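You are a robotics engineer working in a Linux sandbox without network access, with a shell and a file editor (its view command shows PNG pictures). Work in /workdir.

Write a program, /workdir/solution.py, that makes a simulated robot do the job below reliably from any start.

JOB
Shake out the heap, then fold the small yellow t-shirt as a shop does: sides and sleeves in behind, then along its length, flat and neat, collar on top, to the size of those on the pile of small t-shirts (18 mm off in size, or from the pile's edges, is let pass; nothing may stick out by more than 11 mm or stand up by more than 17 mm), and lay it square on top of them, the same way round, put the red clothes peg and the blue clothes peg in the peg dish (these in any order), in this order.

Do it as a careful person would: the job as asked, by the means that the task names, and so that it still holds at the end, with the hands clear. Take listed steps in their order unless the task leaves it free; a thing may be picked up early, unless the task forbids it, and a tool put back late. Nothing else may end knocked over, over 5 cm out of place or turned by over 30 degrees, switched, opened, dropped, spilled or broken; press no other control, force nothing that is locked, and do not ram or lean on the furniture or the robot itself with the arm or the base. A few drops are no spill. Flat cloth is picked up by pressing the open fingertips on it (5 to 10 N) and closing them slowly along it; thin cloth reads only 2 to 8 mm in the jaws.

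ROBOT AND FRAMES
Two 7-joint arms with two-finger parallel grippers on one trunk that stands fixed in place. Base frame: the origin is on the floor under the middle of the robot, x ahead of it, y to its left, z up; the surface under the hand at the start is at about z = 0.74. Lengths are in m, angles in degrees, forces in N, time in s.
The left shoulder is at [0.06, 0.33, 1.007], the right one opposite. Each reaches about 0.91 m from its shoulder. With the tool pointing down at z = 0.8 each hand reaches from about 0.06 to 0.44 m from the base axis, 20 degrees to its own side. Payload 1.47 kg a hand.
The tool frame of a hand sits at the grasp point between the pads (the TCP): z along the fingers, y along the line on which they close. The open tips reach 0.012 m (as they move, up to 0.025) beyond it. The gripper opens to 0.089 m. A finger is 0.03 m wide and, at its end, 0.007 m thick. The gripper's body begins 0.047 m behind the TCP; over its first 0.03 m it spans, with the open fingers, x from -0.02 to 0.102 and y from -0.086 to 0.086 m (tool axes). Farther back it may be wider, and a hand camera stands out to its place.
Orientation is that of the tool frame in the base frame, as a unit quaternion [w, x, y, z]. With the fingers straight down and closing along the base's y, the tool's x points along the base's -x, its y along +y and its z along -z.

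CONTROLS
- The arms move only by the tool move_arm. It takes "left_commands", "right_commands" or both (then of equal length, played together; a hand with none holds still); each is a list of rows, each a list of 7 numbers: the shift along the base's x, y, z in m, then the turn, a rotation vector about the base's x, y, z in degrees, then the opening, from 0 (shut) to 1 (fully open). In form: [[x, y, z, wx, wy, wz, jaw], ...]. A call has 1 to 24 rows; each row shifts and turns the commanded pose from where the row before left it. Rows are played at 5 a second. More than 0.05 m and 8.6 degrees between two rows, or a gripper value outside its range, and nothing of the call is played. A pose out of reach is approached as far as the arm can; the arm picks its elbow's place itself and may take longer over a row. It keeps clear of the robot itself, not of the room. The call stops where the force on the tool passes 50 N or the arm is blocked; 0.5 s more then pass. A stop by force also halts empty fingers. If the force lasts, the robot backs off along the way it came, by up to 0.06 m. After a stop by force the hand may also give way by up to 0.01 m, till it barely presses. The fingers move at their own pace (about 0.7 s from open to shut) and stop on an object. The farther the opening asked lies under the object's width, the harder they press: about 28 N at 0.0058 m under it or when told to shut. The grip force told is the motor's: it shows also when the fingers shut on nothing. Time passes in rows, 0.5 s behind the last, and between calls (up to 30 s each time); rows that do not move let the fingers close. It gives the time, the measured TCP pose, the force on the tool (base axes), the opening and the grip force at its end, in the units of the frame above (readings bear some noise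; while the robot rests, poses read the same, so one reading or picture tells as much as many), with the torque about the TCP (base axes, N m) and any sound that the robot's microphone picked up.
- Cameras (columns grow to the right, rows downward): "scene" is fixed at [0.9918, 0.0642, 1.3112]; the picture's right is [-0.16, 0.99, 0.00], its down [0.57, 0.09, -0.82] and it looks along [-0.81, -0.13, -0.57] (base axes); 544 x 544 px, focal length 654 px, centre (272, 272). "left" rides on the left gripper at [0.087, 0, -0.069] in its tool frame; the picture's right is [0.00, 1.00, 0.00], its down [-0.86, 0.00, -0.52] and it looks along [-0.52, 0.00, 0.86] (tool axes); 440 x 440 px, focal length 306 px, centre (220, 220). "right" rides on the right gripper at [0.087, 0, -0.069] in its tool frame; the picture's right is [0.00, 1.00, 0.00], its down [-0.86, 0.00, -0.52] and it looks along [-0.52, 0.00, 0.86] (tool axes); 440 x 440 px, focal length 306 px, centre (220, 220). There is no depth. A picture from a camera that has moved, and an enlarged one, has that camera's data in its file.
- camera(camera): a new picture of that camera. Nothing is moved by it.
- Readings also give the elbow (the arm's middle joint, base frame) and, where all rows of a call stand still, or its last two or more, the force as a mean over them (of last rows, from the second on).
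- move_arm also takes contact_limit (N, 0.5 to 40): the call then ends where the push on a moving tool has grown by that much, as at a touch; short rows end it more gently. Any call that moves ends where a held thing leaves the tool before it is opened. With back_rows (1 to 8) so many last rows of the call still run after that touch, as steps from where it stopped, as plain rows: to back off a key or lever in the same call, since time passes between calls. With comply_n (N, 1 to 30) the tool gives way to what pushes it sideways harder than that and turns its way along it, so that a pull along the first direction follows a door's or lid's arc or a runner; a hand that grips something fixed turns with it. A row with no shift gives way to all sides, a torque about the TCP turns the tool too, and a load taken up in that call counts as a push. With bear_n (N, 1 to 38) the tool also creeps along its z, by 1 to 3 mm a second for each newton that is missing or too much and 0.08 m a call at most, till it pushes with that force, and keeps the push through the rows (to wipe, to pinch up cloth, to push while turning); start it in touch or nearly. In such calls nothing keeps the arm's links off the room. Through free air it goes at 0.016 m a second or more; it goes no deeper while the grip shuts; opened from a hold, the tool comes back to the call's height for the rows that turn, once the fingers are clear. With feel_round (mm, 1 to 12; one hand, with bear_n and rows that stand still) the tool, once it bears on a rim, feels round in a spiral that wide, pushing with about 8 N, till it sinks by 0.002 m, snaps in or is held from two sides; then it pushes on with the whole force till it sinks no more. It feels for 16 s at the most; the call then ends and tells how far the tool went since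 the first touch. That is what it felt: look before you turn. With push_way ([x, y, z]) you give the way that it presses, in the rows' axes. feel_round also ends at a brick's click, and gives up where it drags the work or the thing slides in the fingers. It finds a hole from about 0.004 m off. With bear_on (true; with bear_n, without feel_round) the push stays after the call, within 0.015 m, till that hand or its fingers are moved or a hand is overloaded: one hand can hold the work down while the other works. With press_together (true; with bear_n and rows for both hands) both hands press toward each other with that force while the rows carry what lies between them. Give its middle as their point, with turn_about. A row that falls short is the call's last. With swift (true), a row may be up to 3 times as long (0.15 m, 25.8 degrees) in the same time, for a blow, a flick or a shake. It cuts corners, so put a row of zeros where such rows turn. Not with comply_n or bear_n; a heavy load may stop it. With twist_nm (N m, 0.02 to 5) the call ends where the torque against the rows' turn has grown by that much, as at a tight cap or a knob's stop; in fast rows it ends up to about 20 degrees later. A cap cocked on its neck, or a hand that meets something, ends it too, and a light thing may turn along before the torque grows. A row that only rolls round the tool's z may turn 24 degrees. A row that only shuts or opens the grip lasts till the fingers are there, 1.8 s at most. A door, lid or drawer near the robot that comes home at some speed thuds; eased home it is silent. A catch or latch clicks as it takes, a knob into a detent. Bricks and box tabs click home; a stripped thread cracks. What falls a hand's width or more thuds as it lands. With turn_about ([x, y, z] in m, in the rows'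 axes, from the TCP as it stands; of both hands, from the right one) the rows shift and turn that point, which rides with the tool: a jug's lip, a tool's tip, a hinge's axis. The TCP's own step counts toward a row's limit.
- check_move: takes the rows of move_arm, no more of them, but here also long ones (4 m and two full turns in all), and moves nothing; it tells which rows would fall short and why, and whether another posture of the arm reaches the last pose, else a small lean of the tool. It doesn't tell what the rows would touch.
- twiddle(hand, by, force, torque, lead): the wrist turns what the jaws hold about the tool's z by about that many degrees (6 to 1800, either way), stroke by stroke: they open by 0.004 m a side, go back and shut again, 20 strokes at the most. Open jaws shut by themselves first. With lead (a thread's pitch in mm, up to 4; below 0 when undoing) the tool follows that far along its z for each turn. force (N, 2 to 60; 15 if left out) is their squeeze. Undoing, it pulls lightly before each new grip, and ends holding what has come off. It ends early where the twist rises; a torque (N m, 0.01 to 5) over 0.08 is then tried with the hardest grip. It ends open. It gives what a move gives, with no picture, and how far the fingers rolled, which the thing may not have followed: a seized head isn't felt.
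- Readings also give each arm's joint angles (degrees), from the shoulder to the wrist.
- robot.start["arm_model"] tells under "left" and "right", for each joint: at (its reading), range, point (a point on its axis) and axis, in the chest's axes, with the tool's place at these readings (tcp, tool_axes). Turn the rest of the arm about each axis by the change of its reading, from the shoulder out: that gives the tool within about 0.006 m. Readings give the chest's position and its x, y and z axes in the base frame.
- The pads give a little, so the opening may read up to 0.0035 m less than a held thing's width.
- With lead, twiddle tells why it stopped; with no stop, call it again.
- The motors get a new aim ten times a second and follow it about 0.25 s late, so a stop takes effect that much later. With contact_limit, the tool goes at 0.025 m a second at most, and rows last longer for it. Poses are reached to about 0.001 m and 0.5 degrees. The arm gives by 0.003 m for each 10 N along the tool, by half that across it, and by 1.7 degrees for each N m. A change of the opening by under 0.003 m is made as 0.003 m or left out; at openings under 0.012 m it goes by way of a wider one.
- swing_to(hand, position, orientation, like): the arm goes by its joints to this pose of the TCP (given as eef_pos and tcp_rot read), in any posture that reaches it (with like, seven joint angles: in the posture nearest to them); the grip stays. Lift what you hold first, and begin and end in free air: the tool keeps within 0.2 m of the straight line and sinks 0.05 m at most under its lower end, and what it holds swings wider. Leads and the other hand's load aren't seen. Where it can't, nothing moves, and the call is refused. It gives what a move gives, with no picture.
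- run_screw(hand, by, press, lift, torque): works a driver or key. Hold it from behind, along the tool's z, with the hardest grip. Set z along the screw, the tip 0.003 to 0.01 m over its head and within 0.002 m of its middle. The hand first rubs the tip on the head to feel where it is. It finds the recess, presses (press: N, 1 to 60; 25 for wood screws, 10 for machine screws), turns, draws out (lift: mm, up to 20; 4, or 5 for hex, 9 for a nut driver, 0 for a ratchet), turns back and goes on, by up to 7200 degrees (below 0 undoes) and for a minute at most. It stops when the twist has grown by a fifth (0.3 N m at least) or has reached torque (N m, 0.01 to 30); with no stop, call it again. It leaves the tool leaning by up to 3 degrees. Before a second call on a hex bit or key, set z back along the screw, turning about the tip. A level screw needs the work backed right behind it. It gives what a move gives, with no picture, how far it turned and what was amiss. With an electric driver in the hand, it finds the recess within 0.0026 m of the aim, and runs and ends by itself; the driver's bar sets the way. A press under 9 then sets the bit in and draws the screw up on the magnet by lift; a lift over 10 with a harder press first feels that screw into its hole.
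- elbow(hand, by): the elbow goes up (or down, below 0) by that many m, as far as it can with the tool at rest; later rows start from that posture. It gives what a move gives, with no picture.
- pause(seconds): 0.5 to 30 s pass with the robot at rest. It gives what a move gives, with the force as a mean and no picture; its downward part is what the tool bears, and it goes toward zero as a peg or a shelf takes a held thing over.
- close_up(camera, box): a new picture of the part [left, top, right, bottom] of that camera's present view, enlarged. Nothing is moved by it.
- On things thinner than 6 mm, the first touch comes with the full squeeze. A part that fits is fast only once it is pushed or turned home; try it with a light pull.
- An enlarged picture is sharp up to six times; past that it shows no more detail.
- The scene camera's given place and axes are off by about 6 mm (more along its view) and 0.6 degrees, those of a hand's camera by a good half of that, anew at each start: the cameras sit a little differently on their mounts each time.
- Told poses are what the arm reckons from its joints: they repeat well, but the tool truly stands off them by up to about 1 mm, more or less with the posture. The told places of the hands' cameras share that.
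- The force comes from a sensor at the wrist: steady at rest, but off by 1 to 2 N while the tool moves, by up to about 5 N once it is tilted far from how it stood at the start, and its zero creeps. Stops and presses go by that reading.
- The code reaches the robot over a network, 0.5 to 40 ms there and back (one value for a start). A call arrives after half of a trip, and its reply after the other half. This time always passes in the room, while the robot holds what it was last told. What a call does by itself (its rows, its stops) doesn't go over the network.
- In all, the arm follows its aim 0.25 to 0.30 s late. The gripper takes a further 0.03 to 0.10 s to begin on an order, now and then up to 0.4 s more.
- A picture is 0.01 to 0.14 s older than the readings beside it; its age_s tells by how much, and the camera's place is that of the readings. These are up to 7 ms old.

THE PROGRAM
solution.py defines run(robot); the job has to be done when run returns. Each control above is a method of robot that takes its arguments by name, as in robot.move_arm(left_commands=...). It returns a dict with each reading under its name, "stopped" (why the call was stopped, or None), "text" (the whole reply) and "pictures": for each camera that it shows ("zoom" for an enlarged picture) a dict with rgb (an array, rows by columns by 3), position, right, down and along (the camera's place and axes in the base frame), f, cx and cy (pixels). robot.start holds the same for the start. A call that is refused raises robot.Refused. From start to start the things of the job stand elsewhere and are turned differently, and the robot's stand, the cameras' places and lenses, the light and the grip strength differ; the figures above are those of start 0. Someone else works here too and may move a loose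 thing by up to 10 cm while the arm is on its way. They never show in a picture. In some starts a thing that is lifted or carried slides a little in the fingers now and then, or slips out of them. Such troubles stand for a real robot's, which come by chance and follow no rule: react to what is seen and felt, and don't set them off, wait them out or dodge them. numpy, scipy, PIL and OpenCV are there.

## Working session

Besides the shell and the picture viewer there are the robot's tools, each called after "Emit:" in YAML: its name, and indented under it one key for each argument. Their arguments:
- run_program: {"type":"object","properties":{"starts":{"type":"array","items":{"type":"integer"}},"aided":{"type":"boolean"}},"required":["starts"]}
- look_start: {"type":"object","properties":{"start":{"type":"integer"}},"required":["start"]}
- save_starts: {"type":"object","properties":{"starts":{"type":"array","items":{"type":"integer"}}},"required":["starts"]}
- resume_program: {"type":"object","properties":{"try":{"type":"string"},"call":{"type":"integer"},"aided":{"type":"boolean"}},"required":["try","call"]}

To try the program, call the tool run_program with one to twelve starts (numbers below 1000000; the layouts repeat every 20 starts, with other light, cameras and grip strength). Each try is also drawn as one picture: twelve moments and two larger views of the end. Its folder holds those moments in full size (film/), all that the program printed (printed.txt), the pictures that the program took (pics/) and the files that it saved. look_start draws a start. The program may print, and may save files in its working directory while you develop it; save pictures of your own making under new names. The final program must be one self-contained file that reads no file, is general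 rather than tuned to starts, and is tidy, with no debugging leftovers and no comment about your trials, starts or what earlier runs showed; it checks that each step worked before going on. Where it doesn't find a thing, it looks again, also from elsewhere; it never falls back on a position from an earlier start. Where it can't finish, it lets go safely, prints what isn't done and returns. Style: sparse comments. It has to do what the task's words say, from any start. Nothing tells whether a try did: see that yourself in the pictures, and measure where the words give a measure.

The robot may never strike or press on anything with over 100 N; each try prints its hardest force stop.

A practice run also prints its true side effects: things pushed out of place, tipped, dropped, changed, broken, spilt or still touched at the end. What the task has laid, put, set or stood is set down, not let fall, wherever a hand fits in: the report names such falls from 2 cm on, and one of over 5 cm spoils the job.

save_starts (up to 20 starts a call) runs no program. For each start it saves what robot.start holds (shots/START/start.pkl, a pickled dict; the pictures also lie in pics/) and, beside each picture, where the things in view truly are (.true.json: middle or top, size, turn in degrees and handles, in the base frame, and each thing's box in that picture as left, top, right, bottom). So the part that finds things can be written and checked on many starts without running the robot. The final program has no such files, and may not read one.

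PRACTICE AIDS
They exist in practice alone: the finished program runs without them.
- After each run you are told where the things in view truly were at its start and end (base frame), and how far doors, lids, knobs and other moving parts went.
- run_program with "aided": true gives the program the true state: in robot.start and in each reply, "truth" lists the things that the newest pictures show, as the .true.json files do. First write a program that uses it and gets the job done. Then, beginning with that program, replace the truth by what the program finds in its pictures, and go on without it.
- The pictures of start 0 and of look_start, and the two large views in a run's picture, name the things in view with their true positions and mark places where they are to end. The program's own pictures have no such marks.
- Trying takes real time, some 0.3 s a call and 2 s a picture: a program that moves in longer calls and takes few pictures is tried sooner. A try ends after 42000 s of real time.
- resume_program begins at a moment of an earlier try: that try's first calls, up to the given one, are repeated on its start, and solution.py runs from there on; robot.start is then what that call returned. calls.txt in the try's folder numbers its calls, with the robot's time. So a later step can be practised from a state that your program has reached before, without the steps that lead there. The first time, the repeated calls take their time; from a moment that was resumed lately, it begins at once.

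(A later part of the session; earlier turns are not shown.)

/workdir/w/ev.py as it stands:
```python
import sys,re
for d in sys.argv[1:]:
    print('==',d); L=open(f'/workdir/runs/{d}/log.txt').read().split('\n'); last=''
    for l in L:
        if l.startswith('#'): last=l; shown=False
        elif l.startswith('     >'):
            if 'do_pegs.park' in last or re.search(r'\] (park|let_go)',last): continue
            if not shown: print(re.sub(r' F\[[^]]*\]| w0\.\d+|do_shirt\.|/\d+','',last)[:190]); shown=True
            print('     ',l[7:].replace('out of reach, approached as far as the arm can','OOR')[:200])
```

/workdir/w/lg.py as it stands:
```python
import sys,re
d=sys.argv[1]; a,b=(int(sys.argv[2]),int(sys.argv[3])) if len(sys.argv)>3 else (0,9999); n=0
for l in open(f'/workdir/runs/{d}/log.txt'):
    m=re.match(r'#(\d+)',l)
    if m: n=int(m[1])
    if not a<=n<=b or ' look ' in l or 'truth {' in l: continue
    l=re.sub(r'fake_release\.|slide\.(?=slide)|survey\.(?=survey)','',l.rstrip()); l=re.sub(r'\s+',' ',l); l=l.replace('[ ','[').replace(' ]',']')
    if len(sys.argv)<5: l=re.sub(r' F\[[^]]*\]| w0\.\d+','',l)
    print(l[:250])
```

View /workdir/runs/022_start408/film.png

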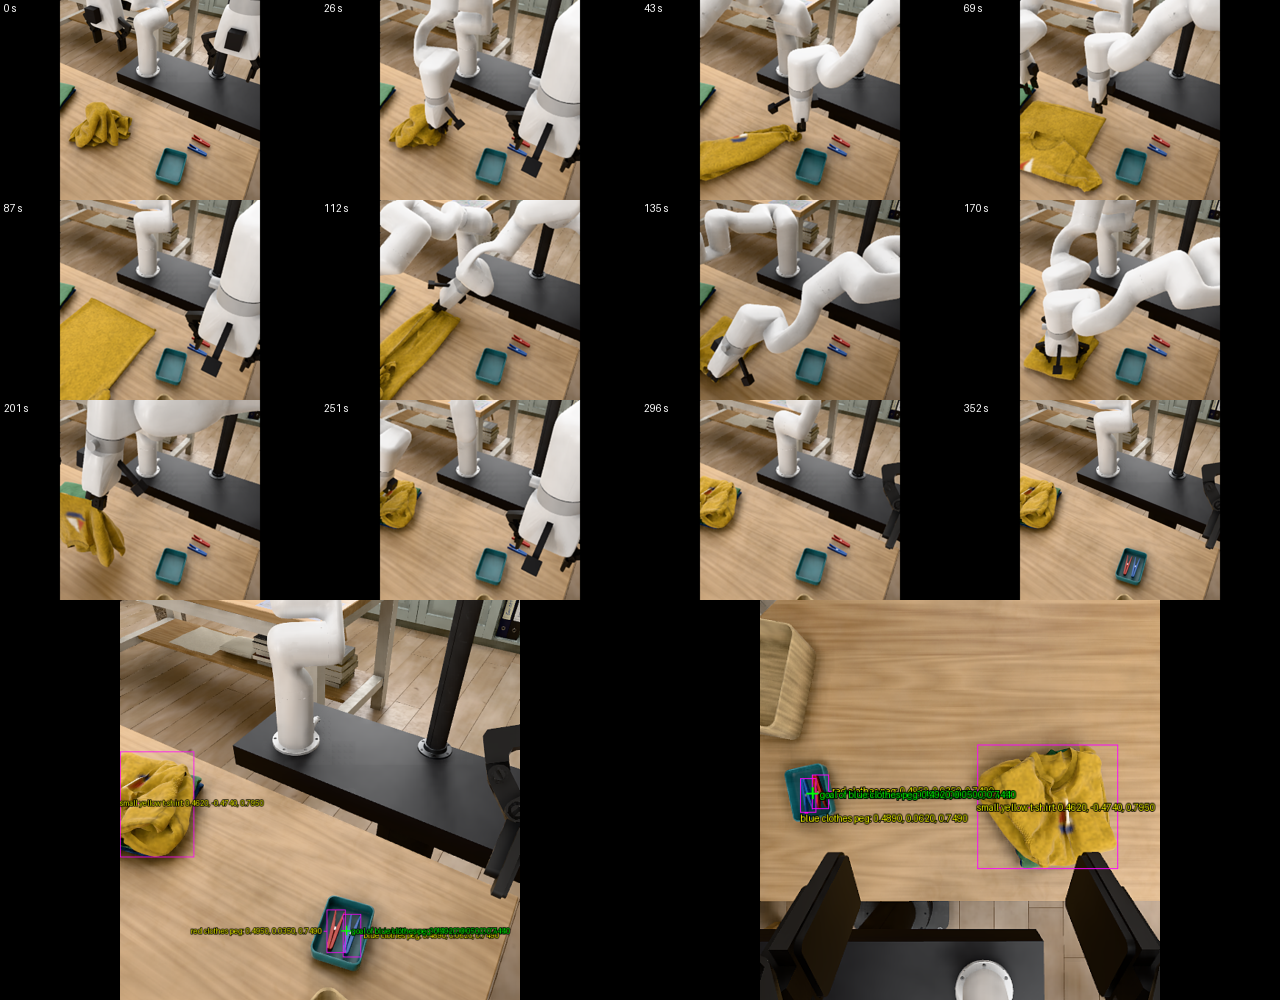

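View /workdir/runs/022_start405/film.png

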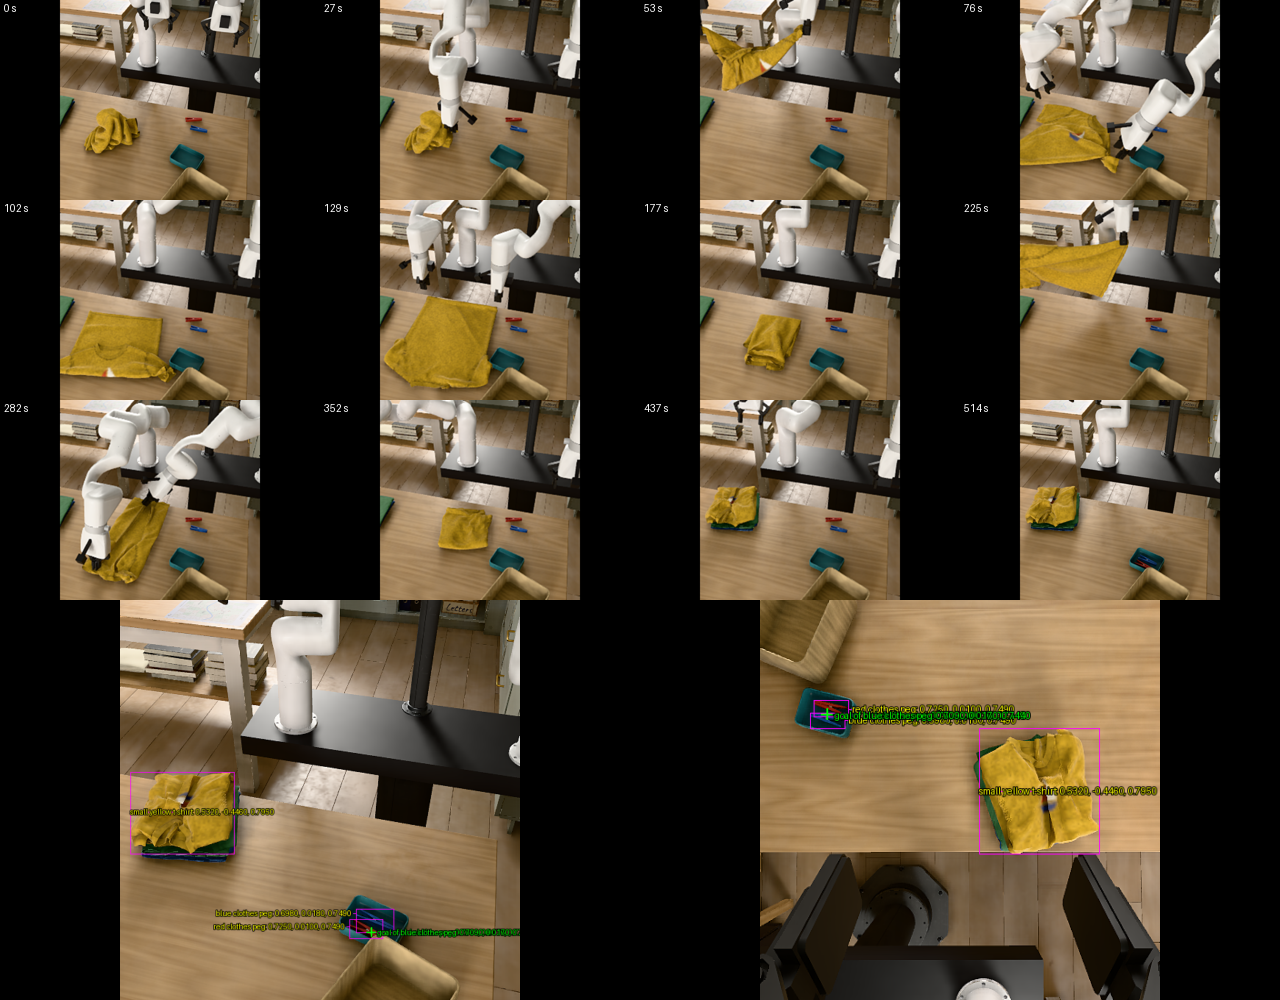

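```bash
cd /workdir; python3 w/lg.py 022_start402 18 175 F | cut -c1-230 | sed -e 's/do_shirt\.//; s/ J\[[^]]*\]//g' 
```

```text
#18 [28.1s/309] shake_out.pinch r:[0.461 -0.388 0.769] F[-1.1 -0.5 8.5] w0.046
#19 [30.6s/511] shake_out.pinch r:[0.46 -0.387 0.796] F[0. -0.1 0.] w0.0048
#20 [31.6s/589] shake_out.carry r:[0.459 -0.388 0.964] F[-0.6 -0.2 -0.1] w0.0048
#21 [33.6s/700] shake_out.carry r:[0.551 -0.32 1.381] F[-0.5 0.1 -1.1] w0.0048
#22 [36.2s/829] shake_out.shake r:[0.552 -0.32 1.381] F[-0.6 -0.1 -0.7] w0.0048
#23 [37.6s/905] shake_out.trail.carry r:[0.809 -0.453 1.351] F[-1.6 0. 0.9] w0.0048
#24 [41.4s/1134] shake_out.trail.carry r:[0.427 -0.09 0.773] F[0.3 -0.4 1.6] w0.0048
#25 [43.1s/1207] shake_out.trail.release r:[0.427 -0.091 0.844] F[0. 0. 0.1] w0.0269
#26 [45.2s/1219] home.park.travel r:[0.422 -0.29 1.26] F[-0.5 0.3 0.] w0.0883
STATE line hem None flat None face_up None area 0.0553
 stand left [0.426 -0.086] 0.0 0 0
 stand right [0.793 -0.398] 0.0 0 0
#28 [48.0s/1230] spread.pinch.travel l:[0.426 -0.086 0.836] F[0.2 -0.1 0.1] w0.0396 r:[0.79 -0.395 0.838] F[0. 0. -0.1] w0.0396
#29 [49.4s/1266] spread.pinch l:[0.426 -0.085 0.766] F[0. -0.1 0.] w0.0396 r:[0.79 -0.395 0.769] F[-0.8 0.4 3.1] w0.0396
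#30 [52.1s/1446] spread.pinch l:[0.426 -0.085 0.794] F[0. -0.1 -0.2] w0.0039 r:[0.789 -0.395 0.797] F[-0.3 0. 0.2] w0.0044
#31 [54.9s/1638] spread.both.carry l:[0.301 -0.152 1.143] F[0.2 -0.2 -0.2] w0.0039 r:[0.399 -0.549 1.144] F[-0.2 0. -0.4] w0.0039
#32 [56.5s/1728] spread.both.carry l:[0.297 -0.143 1.145] F[0.2 -0.3 -0.3] w0.0039 r:[0.402 -0.556 1.144] F[-0.1 0.3 -0.1] w0.0039
#33 [57.3s/1772] spread.both.carry l:[0.297 -0.135 1.144] F[0. -0.4 -0.7] w0.0039 r:[0.403 -0.565 1.144] F[-0.6 0. -0.7] w0.0039
#34 [58.1s/1815] spread.both.carry l:[0.295 -0.127 1.144] F[-0.1 -0.1 -0.1] w0.0039 r:[0.406 -0.571 1.144] F[-0.2 0.4 -0.4] w0.0039
#35 [58.9s/1858] spread.both.carry l:[0.292 -0.12 1.145] F[0.1 -0.5 -0.6] w0.0039 r:[0.407 -0.58 1.144] F[-0.1 0.5 -0.4] w0.0039
#36 [59.7s/1897] spread.both.carry l:[0.29 -0.112 1.144] F[0.1 -0.5 -0.6] w0.0039 r:[0.409 -0.587 1.144] F[-0.4 0.4 -0.3] w0.0039
#37 [60.6s/1945] spread.both.carry l:[0.288 -0.104 1.144] F[-0.1 -0.8 -0.3] w0.0039 r:[0.411 -0.595 1.144] F[-0.1 0.4 -0.2] w0.0039
#38 [61.4s/1985] spread.both.carry l:[0.287 -0.097 1.144] F[-0.2 -0.6 -0.2] w0.0039 r:[0.413 -0.604 1.145] F[-0.3 0.7 -0.5] w0.0039
gap 0.522 0.5822 travel 0.33 False [0. -0.06]
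#39 [63.8s/2107] spread.shake l:[0.286 -0.097 1.145] F[0.2 -0.7 -0.6] w0.0039 r:[0.413 -0.603 1.145] F[-0.1 0.7 -0.4] w0.0039
#40 [65.6s/2183] spread.both.carry l:[0.287 -0.156 1.094] F[0.4 -1. -0.4] w0.0039 r:[0.413 -0.662 1.094] F[-0.1 0.7 -0.3] w0.0039
#41 [69.0s/2349] spread.both.carry l:[0.606 -0.077 0.775] F[-0.1 -0.6 -0.2] w0.0039 r:[0.73 -0.584 0.776] F[-0.5 0.7 0.2] w0.0039
#42 [71.4s/2416] spread.release l:[0.606 -0.077 0.845] F[-0.3 0.2 0.1] w0.026 r:[0.73 -0.583 0.845] F[-0.1 -0.2 0.] w0.0271
#43 [74.8s/2427] home.park.travel l:[0.561 0.179 1.046] F[0.2 -0.2 -0.3] w0.0888 r:[0.421 -0.29 1.262] F[-0.5 -0.2 -0.1] w0.0888
flat [0.36 -0.363] -5.2941 area 0.1298 len 0.3607 half 0.1746 askew -0.1171 sleeves 0.2584
STATE spread hem [array([0.346, -0.196]), array([0.392, -0.526])] flat False face_up False area 0.1298
 stand left [0.359 -0.207] 0.0 0 0
 stand right [0.4 -0.511] 0.014 0 0
#45 [77.2s/2436] spread.pinch.travel l:[0.36 -0.207 0.836] F[0. -0.4 -0.1] w0.0396 r:[0.41 -0.501 0.836] F[-0.2 0.1 -0.1] w0.04
#46 [78.5s/2463] spread.pinch l:[0.359 -0.206 0.767] F[0.1 -0.2 1.8] w0.0396 r:[0.41 -0.5 0.767] F[0. 0.4 2.] w0.04
#47 [81.3s/2590] spread.pinch l:[0.359 -0.206 0.795] F[0.4 -0.3 -0.1] w0.0032 r:[0.409 -0.5 0.795] F[0.2 0.1 -0.3] w0.0044
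#48 [84.1s/2717] spread.both.carry l:[0.579 -0.138 1.238] F[0.2 -0.1 -0.5] w0.0032 r:[0.559 -0.413 1.244] F[-0.3 0.1 -0.3] w0.0044
#49 [85.7s/2781] spread.both.carry l:[0.579 -0.128 1.239] F[0.2 0.1 -0.5] w0.0032 r:[0.557 -0.421 1.244] F[-0.2 0. -0.6] w0.0044
#50 [86.5s/2815] spread.both.carry l:[0.58 -0.121 1.239] F[0.2 -0.3 -1.2] w0.0032 r:[0.557 -0.428 1.243] F[-0.1 0.3 -0.4] w0.0044
#51 [87.3s/2846] spread.both.carry l:[0.582 -0.114 1.24] F[0.1 -0.8 -0.4] w0.0032 r:[0.555 -0.436 1.244] F[0. 0.7 -0.3] w0.0044
#52 [88.1s/2877] spread.both.carry l:[0.583 -0.107 1.239] F[0. -2.7 -0.5] w0.0032 r:[0.555 -0.444 1.244] F[-0.1 2. -0.4] w0.0044
gap 0.3268 2.3319 travel 0.38 True [0. 0.]
#53 [90.3s/2956] spread.shake l:[0.583 -0.106 1.24] F[-0.3 -2.3 -0.4] w0.0032 r:[0.555 -0.444 1.244] F[-0.1 2.5 0.] w0.0044
#54 [94.6s/3163] spread.both.carry l:[0.414 -0.099 0.775] F[-0.2 -1.4 -0.3] w0.0032 r:[0.38 -0.424 0.775] F[0.7 1.1 -0.1] w0.0044
#55 [97.0s/3248] spread.release l:[0.414 -0.099 0.847] F[-0.1 -0.2 -0.1] w0.0271 r:[0.38 -0.424 0.847] F[-0.1 0.1 0.] w0.0265
#56 [99.5s/3259] home.park.travel l:[0.56 0.18 1.044] F[0. -0.1 0.4] w0.0888 r:[0.423 -0.29 1.26] F[-0.8 0. 0.1] w0.0888
flat [0.379 -0.267] -9.1186 area 0.167 len 0.4668 half 0.177 askew 0.0026 sleeves 0.2042
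STATE laid hem [array([0.398, -0.1]), array([0.356, -0.438])] flat True face_up False area 0.167
side 1 [0.379 -0.267] -9.1186 excess 0.0814 0.1149
 stand left [0.415 -0.111] 0.0 0 0
 stand right [0.784 -0.131] 0.0 0 0
#58 [102.3s/3272] fold_side.pinch.travel l:[0.4 -0.105 0.838] F[0.5 0. -0.2] w0.0405 r:[0.778 -0.131 0.839] F[-0.2 -0.1 -0.1] w0.0405
#59 [103.7s/3312] fold_side.pinch l:[0.4 -0.106 0.769] F[0. 0.6 4.1] w0.0405 r:[0.78 -0.131 0.769] F[-0.6 -0.2 2.9] w0.0405
#60 [106.5s/3531] fold_side.pinch l:[0.4 -0.104 0.781] F[0.6 -0.2 -0.7] w0.0039 r:[0.779 -0.131 0.781] F[-0.1 0. -0.3] w0.0039
 fold left 0.0111 0.1598 0.0113 0.0456
 fold right 0.3784 0.1992 0.0113 0.0462
#61 [108.8s/3697] fold_side.lay_over.carry l:[0.381 -0.219 0.774] F[1. 0.1 1.2] w0.0039 r:[0.754 -0.282 0.78] F[-0.1 0. -0.1] w0.0039
#62 [111.2s/3794] fold_side.lay_over.release l:[0.375 -0.249 0.844] F[0.7 -0.2 -0.3] w0.0269 r:[0.75 -0.312 0.85] F[-0.3 0.1 0.3] w0.0271
#63 [114.4s/3807] fold_side.home.park.travel l:[0.56 0.18 1.046] F[-0.2 -0.3 -0.2] w0.0888 r:[0.421 -0.29 1.261] F[-0.5 -0.1 -0.1] w0.0888
side 1 [0.374 -0.248] -10.8772 excess 0.0007 0.0077
side -1 [0.373 -0.252] -8.9402 excess 0.0804 0.1148
 stand left [0.377 -0.415] 0.0 0 0
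 stand right [0.734 -0.503] 0.0 0 0
#65 [117.2s/3821] fold_side.pinch.travel l:[0.368 -0.402 0.837] F[0. -0.3 -0.1] w0.0396 r:[0.734 -0.503 0.837] F[-0.1 -0.1 -0.1] w0.04
#66 [118.7s/3868] fold_side.pinch l:[0.368 -0.401 0.77] F[0.6 -1.2 2.5] w0.0396 r:[0.735 -0.503 0.767] F[-0.3 0. 1.8] w0.04
#67 [121.4s/4040] fold_side.pinch l:[0.369 -0.401 0.782] F[0.9 -0.3 -0.5] w0.0037 r:[0.735 -0.503 0.779] F[-0.4 0.4 -0.1] w0.0044
 fold left 0.0291 0.1609 0.0 0.05
 fold right 0.3961 0.1917 0.0 0.0531
#68 [123.8s/4191] fold_side.lay_over.carry l:[0.385 -0.293 0.775] F[0.2 -1. 2.4] w0.0037 r:[0.754 -0.365 0.78] F[-0.4 0. 0.1] w0.0044
#69 [126.3s/4308] fold_side.lay_over.release l:[0.39 -0.261 0.845] F[0. 0.1 0.] w0.0269 r:[0.759 -0.335 0.851] F[0. 0.1 0.1] w0.0265
#70 [129.9s/4324] fold_side.home.park.travel l:[0.56 0.179 1.044] F[-0.4 -0.3 -0.1] w0.0883 r:[0.422 -0.29 1.262] F[-0.6 0.2 0.1] w0.0883
side -1 [0.364 -0.259] -10.6155 excess -0.0124 -0.0026
strip [0.365 -0.249] -11.8156 0.4761 [0.161 0.165 0.171 0.176 0.18 0.183 0.187 0.187 0.191 0.192 0.194 0.194 0.193 0.195 0.192 0.195 0.194 0.198 0.198 0.2]
#72 [133.4s/4340] fold_length.pinch_end.pinch.travel l:[0.391 -0.183 0.837] F[0.3 -0.3 0.1] w0.0405 r:[0.358 -0.319 0.836] F[0. 0. 0.] w0.0396
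#73 [134.8s/4381] fold_length.pinch_end.pinch l:[0.391 -0.183 0.768] F[-0.3 0.2 3.9] w0.0405 r:[0.36 -0.319 0.768] F[-0.5 -0.8 4.8] w0.04
#74 [137.4s/4533] fold_length.pinch_end.pinch l:[0.39 -0.182 0.78] F[0.1 -0.4 -0.3] w0.0037 r:[0.358 -0.319 0.781] F[0.1 0. -0.1] w0.0037
 back 0.16 0.2479
#75 [143.8s/4885] fold_length.lay_over.carry l:[0.682 -0.235 0.78] F[-0.2 -0.7 -0.4] w0.0037 r:[0.67 -0.384 0.787] F[-0.1 0.3 0.] w0.0037
#76 [145.4s/4971] fold_length.lay_over.release l:[0.712 -0.241 0.848] F[0. -0.1 -1.6] w0.0269 r:[0.701 -0.39 0.859] F[0. -0.3 -0.1] w0.0265
#77 [147.5s/4997] fold_length.home.park.travel l:[0.586 0.105 1.016] F[-1.2 -1.4 1.6] w0.0888 r:[0.464 -0.3 1.198] F[-3.1 1.8 1.3] w0.0888
 > the left forearm leant on something, up to 23 N
 > stopped in row 7 (left hand): the arm was blocked (forearm on something outside); the commanded pose is now the measured one
#78 [148.6s/5003] fold_length.home.park.travel l:[0.571 0.124 1.028] F[-0.6 -2.2 -0.4] w0.0888
 > the left forearm leant on something, up to 52 N
 > stopped in row 3 (left hand): the arm was blocked (forearm on something outside); the commanded pose is now the measured one
#79 [149.8s/5009] fold_length.home.park.travel r:[0.422 -0.29 1.26] F[-0.4 0.1 -0.1] w0.0888
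 > the left forearm leant on something, up to 12 N
#80 [151.0s/5014] fold_length.home.park.travel.raise_elbow l:[0.572 0.125 1.027] F[-0.2 -0.4 -0.3] w0.0888
 > left hand out of reach, approached as far as the arm can: row 1
 > the left forearm leant on something, up to 13 N
#81 [152.9s/5021] fold_length.home.park.travel.raise_elbow r:[0.422 -0.289 1.259] F[-0.6 0.2 -0.1] w0.0888
 > right hand out of reach, approached as far as the arm can: row 1
#82 [154.7s/5029] fold_length.home.park.swing l:[0.56 0.18 1.045] F[0. 0.1 0.2] w0.0888
strip [0.473 -0.273] -12.268 0.2542 [-2. -2. -2. -2. 0.161 0.199 0.196 0.194 0.194 0.196 0.197 0.197 0.201 0.198 0.198 0.156 0.152 0.131 -2. -2.]
#84 [156.3s/5036] packet.find.peek.travel r:[0.531 -0.299 1.048] F[-0.7 -0.1 0.4] w0.0888
packet [0.595 -0.299] -12.2086 0.2472 0.1909
#86 [158.8s/5047] stack.find_pile.find.peek.travel r:[0.361 -0.638 1.074] F[-0.7 0. 0.1] w0.0888
#87 [160.4s/5053] stack.find_pile.find.peek.travel.raise_elbow r:[0.361 -0.638 1.074] F[-0.1 0.3 0.] w0.0888
 > right hand out of reach, approached as far as the arm can: row 1
pile [0.418 -0.64] -10.3765 [0.228 0.203]
berth [0.411 -0.5] 10 [0.5 -0.24] 10 0.0053
#89 [163.0s/5065] stack.turn_round.slide.travel l:[0.562 -0.235 0.833] F[-0.5 -0.2 0.4] w0.0888 r:[0.623 -0.359 0.833] F[0. -0.3 0.4] w0.0888
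#90 [165.2s/5188] stack.turn_round.slide l:[0.564 -0.236 0.767] F[-0.7 -0.2 3.1] w0.0888 r:[0.623 -0.36 0.767] F[-0.1 0.1 1.] w0.0888
#91 [169.0s/5519] stack.turn_round.slide l:[0.55 -0.227 0.764] F[-0.5 -0.6 5.2] w0.0888 r:[0.449 -0.309 0.759] F[1.5 -0.8 4.8] w0.0897
#92 [170.8s/5590] stack.turn_round.slide l:[0.55 -0.226 0.824] F[0.1 -0.2 -0.2] w0.0888 r:[0.447 -0.309 0.821] F[0. 0.1 0.1] w0.0888
#93 [173.4s/5600] stack.turn_round.park.travel l:[0.56 0.179 1.043] F[0.1 -0.1 0.] w0.0888
#94 [175.8s/5612] stack.turn_round.packet.find.peek.travel r:[0.442 -0.269 1.048] F[-0.4 0.1 -0.2] w0.0888
packet [0.507 -0.276] -88.7875 0.2455 0.1902
#96 [178.0s/5621] stack.turn_round.slide.travel l:[0.476 -0.217 0.831] F[-0.2 0.5 -1.9] w0.0888 r:[0.536 -0.336 0.833] F[0.3 0.3 -0.6] w0.0888
#97 [179.4s/5665] stack.turn_round.slide l:[0.48 -0.217 0.769] F[-0.5 0.1 0.7] w0.0888 r:[0.537 -0.335 0.767] F[-0.4 0.1 0.] w0.0888
#98 [182.8s/5936] stack.turn_round.slide l:[0.551 -0.201 0.764] F[-1.5 -0.1 4.9] w0.0899 r:[0.449 -0.278 0.757] F[1.2 -0.7 5.8] w0.0897
#99 [183.8s/5998] stack.turn_round.slide l:[0.552 -0.199 0.824] F[-0.1 0. -0.5] w0.0888 r:[0.446 -0.278 0.82] F[-0.4 0.1 0.6] w0.0888
#100 [185.6s/6012] stack.turn_round.park.travel l:[0.56 0.18 1.046] F[-0.5 0. 0.4] w0.0888
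#101 [187.9s/6022] stack.turn_round.packet.find.peek.travel r:[0.441 -0.24 1.048] F[-0.6 0. 0.] w0.0888
#102 [189.2s/6027] stack.turn_round.packet.find.peek.travel.raise_elbow r:[0.441 -0.24 1.048] F[-0.6 0.2 -0.1] w0.0888
 > right hand out of reach, approached as far as the arm can: row 1
packet [0.499 -0.241] -168.0508 0.2445 0.1906
push (0, 0) (array([0.415, -0.743]), np.float64(79.62351579566906)) to [0.418 -0.5] 10.0
#104 [192.3s/6039] stack.push_pile.travel r:[0.41 -0.776 0.856] F[-0.1 -0.1 -0.1] w0.0888
#105 [193.6s/6044] stack.push_pile.travel.raise_elbow r:[0.41 -0.777 0.856] F[0. 0.4 -0.1] w0.0888
 > right hand out of reach, approached as far as the arm can: row 1
#106 [195.4s/6052] stack.push_pile r:[0.408 -0.778 0.799] F[-0.1 0. 0.] w0.0888
#107 [197.8s/6060] stack.push_pile r:[0.409 -0.778 0.756] F[-0.1 0. 0.1] w0.0888
#108 [201.1s/6080] stack.push_pile r:[0.457 -0.631 0.855] F[-0.4 0.2 -0.1] w0.0888
#109 [202.9s/6088] stack.push_pile.find_pile.find.peek.travel r:[0.36 -0.499 1.072] F[-0.7 0.1 0.] w0.0888
#110 [204.1s/6093] stack.push_pile.find_pile.find.peek.travel.raise_elbow r:[0.36 -0.5 1.072] F[-0.3 0.1 -0.2] w0.0888
 > right hand out of reach, approached as far as the arm can: row 1
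 thing small folded green t-shirt [0.417, -0.495, 0.771] -77.0 0
 thing small folded blue t-shirt [0.419, -0.494, 0.75] -80.0 0
pile [0.414 -0.496] 11.8595 [0.228 0.203]
#112 [205.5s/6102] stack.packet.find.peek.travel r:[0.441 -0.24 1.047] F[-0.6 -0.1 -0.1] w0.0888
#113 [206.8s/6107] stack.packet.find.peek.travel.raise_elbow r:[0.441 -0.241 1.048] F[-0.6 0. -0.1] w0.0888
 > right hand out of reach, approached as far as the arm can: row 1
packet [0.499 -0.241] -167.9205 0.2445 0.1905
#115 [210.2s/6123] stack.lay_on_pile.pinch_end.pinch.travel l:[0.6 -0.145 0.839] F[0.1 -0.3 0.] w0.04 r:[0.629 -0.285 0.836] F[-0.1 0.1 0.3] w0.0405
#116 [211.6s/6182] stack.lay_on_pile.pinch_end.pinch l:[0.601 -0.147 0.774] F[-1. 0.6 6.8] w0.0405 r:[0.631 -0.285 0.772] F[-1.8 -0.4 9.7] w0.0412
#117 [214.7s/6456] stack.lay_on_pile.pinch_end.pinch l:[0.584 -0.15 0.783] F[0.2 -0.4 0.1] w0.0039 r:[0.614 -0.288 0.782] F[-0.2 0.3 0.5] w0.0044
#118 [217.0s/6641] stack.lay_on_pile.both.carry l:[0.538 -0.156 1.058] F[0.4 -0.8 -0.2] w0.0039 r:[0.571 -0.298 1.057] F[0.2 0.2 0.] w0.0044
#119 [219.2s/6833] stack.lay_on_pile.both.carry l:[0.524 -0.383 1.046] F[0.2 -1.1 -1.1] w0.0037 r:[0.564 -0.537 1.058] F[-0.4 0.9 -0.2] w0.0044
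#120 [222.4s/7098] stack.lay_on_pile.both.carry l:[0.292 -0.437 0.819] F[0.5 -0.3 1.3] w0.0032 r:[0.325 -0.586 0.822] F[0.9 0.4 2.1] w0.0044
#121 [224.9s/7297] stack.lay_on_pile.release l:[0.276 -0.441 0.83] F[0.2 -0.2 -0.5] w0.0265 r:[0.295 -0.592 0.847] F[-0.1 -0.1 0.1] w0.0265
 > left hand out of reach, approached as far as the arm can: row 4 (row 4: the arm would meet the other arm; short by 0.02 m and 0.0 degrees)
#122 [227.6s/7355] stack.park.travel l:[0.561 0.18 1.044] F[0.2 -0.3 0.] w0.0888
#123 [229.8s/7364] stack.packet.find.peek.travel r:[0.355 -0.496 1.089] F[-0.8 0. 0.1] w0.0888
packet [0.413 -0.499] 12.8339 0.2471 0.1994
RESULT [0.013 0.002 0.006 0.004] [-0.004 0.001] (array([-0.001, -0.002]), np.float64(0.974367390266309)) (np.float64(0.24708134887558109), np.float64(0.19941793181492468))
packet [0.413 -0.499] 12.8423 0.2474 0.1994
pile [0.414 -0.496] 11.8679 [0.228 0.203]
push (16, 0) (array([0.413, -0.393]), np.float64(281.86793677333105)) to [0.415 -0.615] -10.3765
#126 [232.4s/7378] restore_pile.push_pile.travel r:[0.405 -0.356 0.859] F[-0.1 -0.1 0.] w0.0888
#127 [233.6s/7383] restore_pile.push_pile.travel.raise_elbow r:[0.405 -0.356 0.859] F[-0.4 -0.1 -0.1] w0.0888
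 > right hand out of reach, approached as far as the arm can: row 1
#128 [234.6s/7387] restore_pile.push_pile r:[0.406 -0.355 0.803] F[-0.1 0.1 -0.1] w0.0888
#129 [236.9s/7398] restore_pile.push_pile r:[0.406 -0.356 0.759] F[-0.4 -0.1 0.1] w0.0888
#130 [240.3s/7523] restore_pile.push_pile r:[0.46 -0.481 0.859] F[-0.2 -0.1 -0.1] w0.0888
#131 [242.3s/7531] restore_pile.push_pile.find_pile.packet.find.peek.travel r:[0.357 -0.615 1.089] F[-0.4 -0.2 -0.5] w0.0888
 thing small folded green t-shirt [0.413, -0.608, 0.771] -103.0 0
 thing small folded blue t-shirt [0.411, -0.617, 0.75] -105.0 0
packet [0.408 -0.612] -12.9764 0.2467 0.1998
pile [0.41 -0.61] -13.9507 [0.228 0.203]
push (16, 0) (array([0.382, -0.498]), np.float64(256.04926341180607)) to [0.416 -0.641] -10.3765
#133 [244.6s/7542] restore_pile.push_pile.travel r:[0.392 -0.462 0.859] F[-0.3 0. 0.1] w0.0888
#134 [245.6s/7546] restore_pile.push_pile r:[0.392 -0.462 0.804] F[-0.1 0.1 -0.1] w0.0888
#135 [248.0s/7555] restore_pile.push_pile r:[0.391 -0.461 0.759] F[-0.2 0. 0.2] w0.0888
#136 [250.6s/7623] restore_pile.push_pile r:[0.389 -0.494 0.859] F[-0.2 -0.7 -0.4] w0.0888
#137 [252.9s/7633] restore_pile.push_pile.find_pile.packet.find.peek.travel r:[0.358 -0.64 1.089] F[-0.5 0.1 0.2] w0.0888
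 thing small folded green t-shirt [0.412, -0.635, 0.771] -104.0 0
 thing small folded blue t-shirt [0.409, -0.643, 0.75] -105.0 0
packet [0.406 -0.638] -13.3975 0.246 0.2002
pile [0.408 -0.636] -14.3719 [0.228 0.203]
#139 [254.4s/7640] do_pegs.park.travel l:[0.663 0.27 1.238] F[1. -0.2 -0.5] w0.0888
#140 [256.6s/7650] do_pegs.put_peg.find.peek.travel r:[0.407 0.032 0.963] F[-0.8 0.3 -0.2] w0.0888
#142 [257.9s/7656] do_pegs.put_peg.find.peek.travel r:[0.436 -0.005 0.963] F[-0.5 0.3 0.] w0.0888
#144 [260.2s/7668] do_pegs.put_peg.find.peek.travel r:[0.271 0.035 0.884] F[-0.4 0.1 0.] w0.0888
#145 [261.8s/7673] do_pegs.put_peg.find.peek.travel.raise_elbow r:[0.271 0.035 0.884] F[-0.5 0.3 0.] w0.0888
 > right hand out of reach, approached as far as the arm can: row 1
#147 [263.1s/7679] do_pegs.put_peg.find.peek.travel r:[0.228 -0.011 0.884] F[-0.3 0.1 0.1] w0.0888
#149 [265.1s/7690] do_pegs.put_peg.travel r:[0.264 0.02 0.823] F[-0.1 0.1 0.2] w0.0455
peg red [0.262 0.026] [0.263 0.026] [0.263 0.026] 98.2439 0.045 dish [0.472 0.031] -3.1925
#151 [266.1s/7694] do_pegs.put_peg r:[0.263 0.019 0.793] F[-0.3 0.1 0.4] w0.0453
#152 [268.1s/7702] do_pegs.put_peg r:[0.264 0.02 0.767] F[-0.8 -0.1 1.3] w0.0453
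 > stopped in row 3 (right hand): the force on the tool changed by as much as was asked; the commanded pose now lies on the row's line, as far along as the tool got
#153 [270.1s/7711] do_pegs.put_peg r:[0.263 0.02 0.768] F[-0.2 -0.1 0.1] w0.0156
#154 [271.1s/7717] do_pegs.put_peg r:[0.264 0.019 0.805] F[-0.2 0. -0.2] w0.0156
#155 [275.1s/7741] do_pegs.put_peg r:[0.464 0.019 0.807] F[-0.5 0.1 -0.1] w0.0156
#156 [277.4s/7754] do_pegs.put_peg r:[0.466 0.019 0.772] F[-0.5 0.1 0.7] w0.0156
 > stopped in row 4 (right hand): the force on the tool changed by as much as was asked; the commanded pose now lies on the row's line, as far along as the tool got
#157 [279.2s/7762] do_pegs.put_peg r:[0.466 0.018 0.822] F[-0.4 0.2 -0.2] w0.0237
#158 [281.1s/7769] do_pegs.put_peg.find.peek.travel r:[0.434 -0.007 0.962] F[-0.3 0.2 -0.2] w0.0883
 thing red clothes peg [0.468, 0.019, 0.749] 176.0 0
#160 [282.4s/7776] do_pegs.put_peg.find.peek.travel r:[0.408 0.033 0.963] F[-0.2 -0.2 -0.1] w0.0883
#162 [284.6s/7785] do_pegs.put_peg.find.peek.travel r:[0.433 -0.004 0.963] F[-0.6 0.1 0.] w0.0883
#164 [286.7s/7795] do_pegs.put_peg.find.peek.travel r:[0.296 0.013 0.884] F[-0.2 0. 0.] w0.0883
#166 [289.2s/7804] do_pegs.put_peg.travel r:[0.326 0.046 0.823] F[-0.1 -0.1 0.1] w0.0449
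#167 [290.4s/7810] do_pegs.put_peg.travel.raise_elbow r:[0.325 0.046 0.824] F[-0.1 0. 0.] w0.0449
 > right hand out of reach, approached as far as the arm can: row 1
peg blue [0.325 0.053] [0.326 0.053] [0.326 0.053] 95.3473 0.045 dish [0.472 0.032] -3.0841
#169 [291.3s/7814] do_pegs.put_peg r:[0.326 0.047 0.793] F[-0.4 0. -0.3] w0.0449
#170 [293.3s/7823] do_pegs.put_peg r:[0.327 0.045 0.767] F[0.1 0. 0.6] w0.0449
 > stopped in row 3 (right hand): the force on the tool changed by as much as was asked; the commanded pose now lies on the row's line, as far along as the tool got
#171 [295.2s/7832] do_pegs.put_peg r:[0.326 0.046 0.768] F[-0.5 -0.3 2.8] w0.0156
#172 [296.2s/7837] do_pegs.put_peg r:[0.326 0.046 0.806] F[0.1 0. -0.1] w0.0156
#173 [298.5s/7850] do_pegs.put_peg r:[0.424 0.044 0.806] F[-0.3 0. 0.1] w0.0097
 > stopped in row 9 (right hand): the held thing left the tool; the commanded pose is now the measured one
#174 [300.3s/7856] do_pegs.put_peg r:[0.423 0.045 0.855] F[-0.3 -0.1 -0.1] w0.0237
#175 [302.0s/7863] do_pegs.put_peg.find.peek.travel r:[0.435 -0.006 0.963] F[-0.7 0. -0.2] w0.0883
```

```bash
cd /workdir; python3 w/ev.py $(cd runs; ls -d 022_*) | grep -v -e 'OOR: row 1$' -e raise_elbow -e 'changed by as much' | grep -B1 -E '^      ' | grep -v '^--' | cut -c1-215 | head -230
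```

```text
#65 [112.4s] fold_side.lay_over.release l:[ 0.374 -0.234  0.813] J[ 52  41  25  97 -78  56 119] r:[ 0.741 -0.164  0.85 ] J[ -1  48  22  73 -19  53   3]
      left hand OOR: row 5 (row 5: the arm would meet the other arm; short by 0.032 m and 0.0 degrees)
#77 [147.5s] fold_length.home.park.travel l:[0.586 0.105 1.016] J[-34  28  69  93 -21  69  49] r:[ 0.464 -0.3    1.198] J[105 -66 -36 114 -69 110  70]
      the left forearm leant on something, up to 23 N
      stopped in row 7 (left hand): the arm was blocked (forearm on something outside); the commanded pose is now the measured one
#78 [148.6s] fold_length.home.park.travel l:[0.571 0.124 1.028] J[-37  25  71  93 -21  74  42]
      the left forearm leant on something, up to 52 N
      stopped in row 3 (left hand): the arm was blocked (forearm on something outside); the commanded pose is now the measured one
#79 [149.8s] fold_length.home.park.travel r:[ 0.422 -0.29   1.26 ] J[106 -64 -26 109 -66 114  55]
      the left forearm leant on something, up to 12 N
      the left forearm leant on something, up to 13 N
#121 [224.9s] stack.lay_on_pile.release l:[ 0.276 -0.441  0.83 ] J[ 70  59   8  63 -13  29 167] r:[ 0.295 -0.592  0.847] J[-47 -11  -1 151   0  40  30]
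      left hand OOR: row 4 (row 4: the arm would meet the other arm; short by 0.02 m and 0.0 degrees)
#173 [298.5s] do_pegs.put_peg r:[0.424 0.044 0.806] J[ 168  -34 -120  125  -62   37   63]
      stopped in row 9 (right hand): the held thing left the tool; the commanded pose is now the measured one
#155 [286.8s] fold_side.home.park.travel l:[0.548 0.161 1.028] J[  38   50  -57   47 -138  -95  176] r:[ 0.459 -0.281  1.259] J[ 21 -33  -7 111 -12  70  16]
      left hand OOR: row 6 (row 6: joint 6, 7 at its end (1 is at the shoulder); short by 0.034 m and 5.0 degrees)
#156 [287.5s] fold_side.home.park.travel l:[0.548 0.165 1.029] J[  37   50  -57   47 -138  -95  175]
      left hand OOR: row 1 (row 1: joint 6, 7 at its end (1 is at the shoulder); short by 0.004 m and 1.0 degrees)
#208 [393.4s] shake_out.pinch r:[ 0.527 -0.457  0.806] J[ -7  12  -6 138  68  14 -91]
      stopped in row 4 (right hand): the force on the tool passed its limit at 56 N (the readings are from after the stop); the commanded pose is now the measured one
#213 [400.6s] shake_out.pinch r:[ 0.525 -0.471  0.808] J[  -1   13  -17  136   65   23 -100]
      stopped in row 4 (right hand): the force on the tool passed its limit at 55 N (the readings are from after the stop); the commanded pose is now the measured one
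#214 [402.3s] shake_out.pinch.release r:[ 0.525 -0.471  0.879] J[  1   1 -21 138  44  27 -82]
      stopped in row 5 (right hand): the held thing left the tool; the commanded pose is now the measured one
#218 [408.1s] shake_out.pinch r:[ 0.553 -0.456  0.814] J[-46  28  45 118 -59  58 128]
      stopped in row 4 (right hand): the force on the tool passed its limit at 73 N (the readings are from after the stop); the commanded pose is now the measured one
#223 [416.5s] shake_out.pinch r:[ 0.554 -0.457  0.814] J[-47  29  46 117 -60  59 128]
      stopped in row 4 (right hand): the force on the tool passed its limit at 59 N (the readings are from after the stop); the commanded pose is now the measured one
#228 [424.5s] shake_out.pinch r:[ 0.553 -0.457  0.814] J[-51  27  48 121 -63  54 123]
      stopped in row 4 (right hand): the force on the tool passed its limit at 69 N (the readings are from after the stop); the commanded pose is now the measured one
#66 [122.1s] fold_side.home.park.travel l:[0.544 0.146 1.027] J[  41   51  -62   49 -135  -95  176] r:[ 0.422 -0.29   1.261] J[ 46 -43 -18 114 -28  79  28]
      left hand OOR: row 6 (row 6: joint 6, 7 at its end (1 is at the shoulder); short by 0.041 m and 6.0 degrees)
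#67 [123.1s] fold_side.home.park.travel l:[0.545 0.15  1.028] J[  41   50  -62   49 -135  -95  175]
      left hand OOR: row 1 (row 1: joint 6, 7 at its end (1 is at the shoulder); short by 0.005 m and 1.0 degrees)
#65 [117.7s] fold_side.home.park.travel l:[0.546 0.158 1.028] J[  39   50  -60   48 -136  -95  175] r:[ 0.422 -0.28   1.26 ] J[ 42 -42 -15 114 -26  77  28]
      left hand OOR: row 6 (row 6: joint 6, 7 at its end (1 is at the shoulder); short by 0.039 m and 5.0 degrees)
#66 [118.4s] fold_side.home.park.travel l:[0.546 0.162 1.03 ] J[  39   50  -60   48 -136  -95  175]
      left hand OOR: row 1 (row 1: joint 6, 7 at its end (1 is at the shoulder); short by 0.004 m and 1.0 degrees)
#120 [219.5s] shake_out.pinch r:[ 0.458 -0.475  0.804] J[ 35   6 -48 148  85   9 -93]
      stopped in row 3 (right hand): the force on the tool passed its limit at 62 N (the readings are from after the stop); the commanded pose is now the measured one
#125 [227.2s] shake_out.pinch r:[ 0.456 -0.482  0.812] J[ 45   5 -63 149  72  15 -92]
      stopped in row 3 (right hand): the force on the tool passed its limit at 54 N (the readings are from after the stop); the commanded pose is now the measured one
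#130 [236.3s] shake_out.pinch r:[ 0.472 -0.485  0.814] J[-52  21  44 125 -46  61 143]
      stopped in row 4 (right hand): the force on the tool passed its limit at 59 N (the readings are from after the stop); the commanded pose is now the measured one
#135 [244.5s] shake_out.pinch r:[ 0.483 -0.473  0.813] J[-55  10  43 139 -60  36 112]
      stopped in row 4 (right hand): the force on the tool passed its limit at 58 N (the readings are from after the stop); the commanded pose is now the measured one
#140 [251.9s] shake_out.pinch r:[ 0.487 -0.476  0.813] J[-53  14  43 135 -57  43 115]
      stopped in row 4 (right hand): the force on the tool passed its limit at 74 N (the readings are from after the stop); the commanded pose is now the measured one
#141 [253.7s] shake_out.pinch.release r:[ 0.486 -0.477  0.881] J[-55   0  45 136 -38  43 100]
      stopped in row 5 (right hand): the held thing left the tool; the commanded pose is now the measured one
#86 [149.9s] fold_side.home.park.travel l:[0.548 0.173 1.031] J[  37   49  -57   48 -139  -94  175] r:[ 0.421 -0.27   1.261] J[ 38 -40 -12 114 -23  76  26]
      left hand OOR: row 6 (row 6: joint 6, 7 at its end (1 is at the shoulder); short by 0.033 m and 4.0 degrees)
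#87 [150.6s] fold_side.home.park.travel l:[0.548 0.176 1.032] J[  36   49  -57   47 -139  -95  175]
      left hand OOR: row 1 (row 1: joint 6, 7 at its end (1 is at the shoulder); short by 0.004 m and 1.0 degrees)
#73 [134.8s] fold_length.lay_over.carry l:[ 0.233 -0.162  0.803] J[ 38  27  34 115 -22  44 159] r:[ 0.221 -0.302  0.802] J[  55 -116  -80  182  -79  116  164]
      right hand OOR: row 4 (row 4: joint 2, 4 at its end (1 is at the shoulder); short by 0.007 m and 0.0 degrees)
#74 [139.0s] fold_length.lay_over.carry l:[ 0.682 -0.289  0.781] J[ 41  96  14  21 -30   5 133] r:[ 0.636 -0.432  0.788] J[116 -83 -92  94 -83  88 136]
      left hand OOR: row 18 (row 18: the arm is stretched; short by 0.007 m and 1.0 degrees)
#75 [140.3s] fold_length.lay_over.release l:[ 0.684 -0.289  0.785] J[ 44  95   2  21  -3   5 119] r:[ 0.646 -0.435  0.794] J[118 -83 -92  90 -83  89 135]
      left hand OOR: row 3 (row 3: the arm is stretched; short by 0.008 m and 0.0 degrees)
#68 [125.0s] fold_side.home.park.travel l:[0.55  0.201 1.035] J[  32   47  -50   47 -144  -95  175] r:[ 0.422 -0.251  1.26 ] J[ 40 -39 -11 114 -23  76  29]
      left hand OOR: row 7 (row 7: joint 6, 7 at its end (1 is at the shoulder); short by 0.023 m and 3.0 degrees)
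#69 [126.0s] fold_side.home.park.travel l:[0.55  0.205 1.036] J[  32   47  -50   47 -144  -95  175]
      left hand OOR: row 2 (row 2: joint 6, 7 at its end (1 is at the shoulder); short by 0.016 m and 2.0 degrees)
#75 [140.7s] fold_length.lay_over.carry l:[ 0.229 -0.128  0.802] J[ 57  18  13 124  -6  39 153] r:[ 0.212 -0.268  0.801] J[  69 -116  -80  181  -79  116  171]
      right hand OOR: row 4 (row 4: joint 2, 4 at its end (1 is at the shoulder); short by 0.011 m and 0.0 degrees)
```

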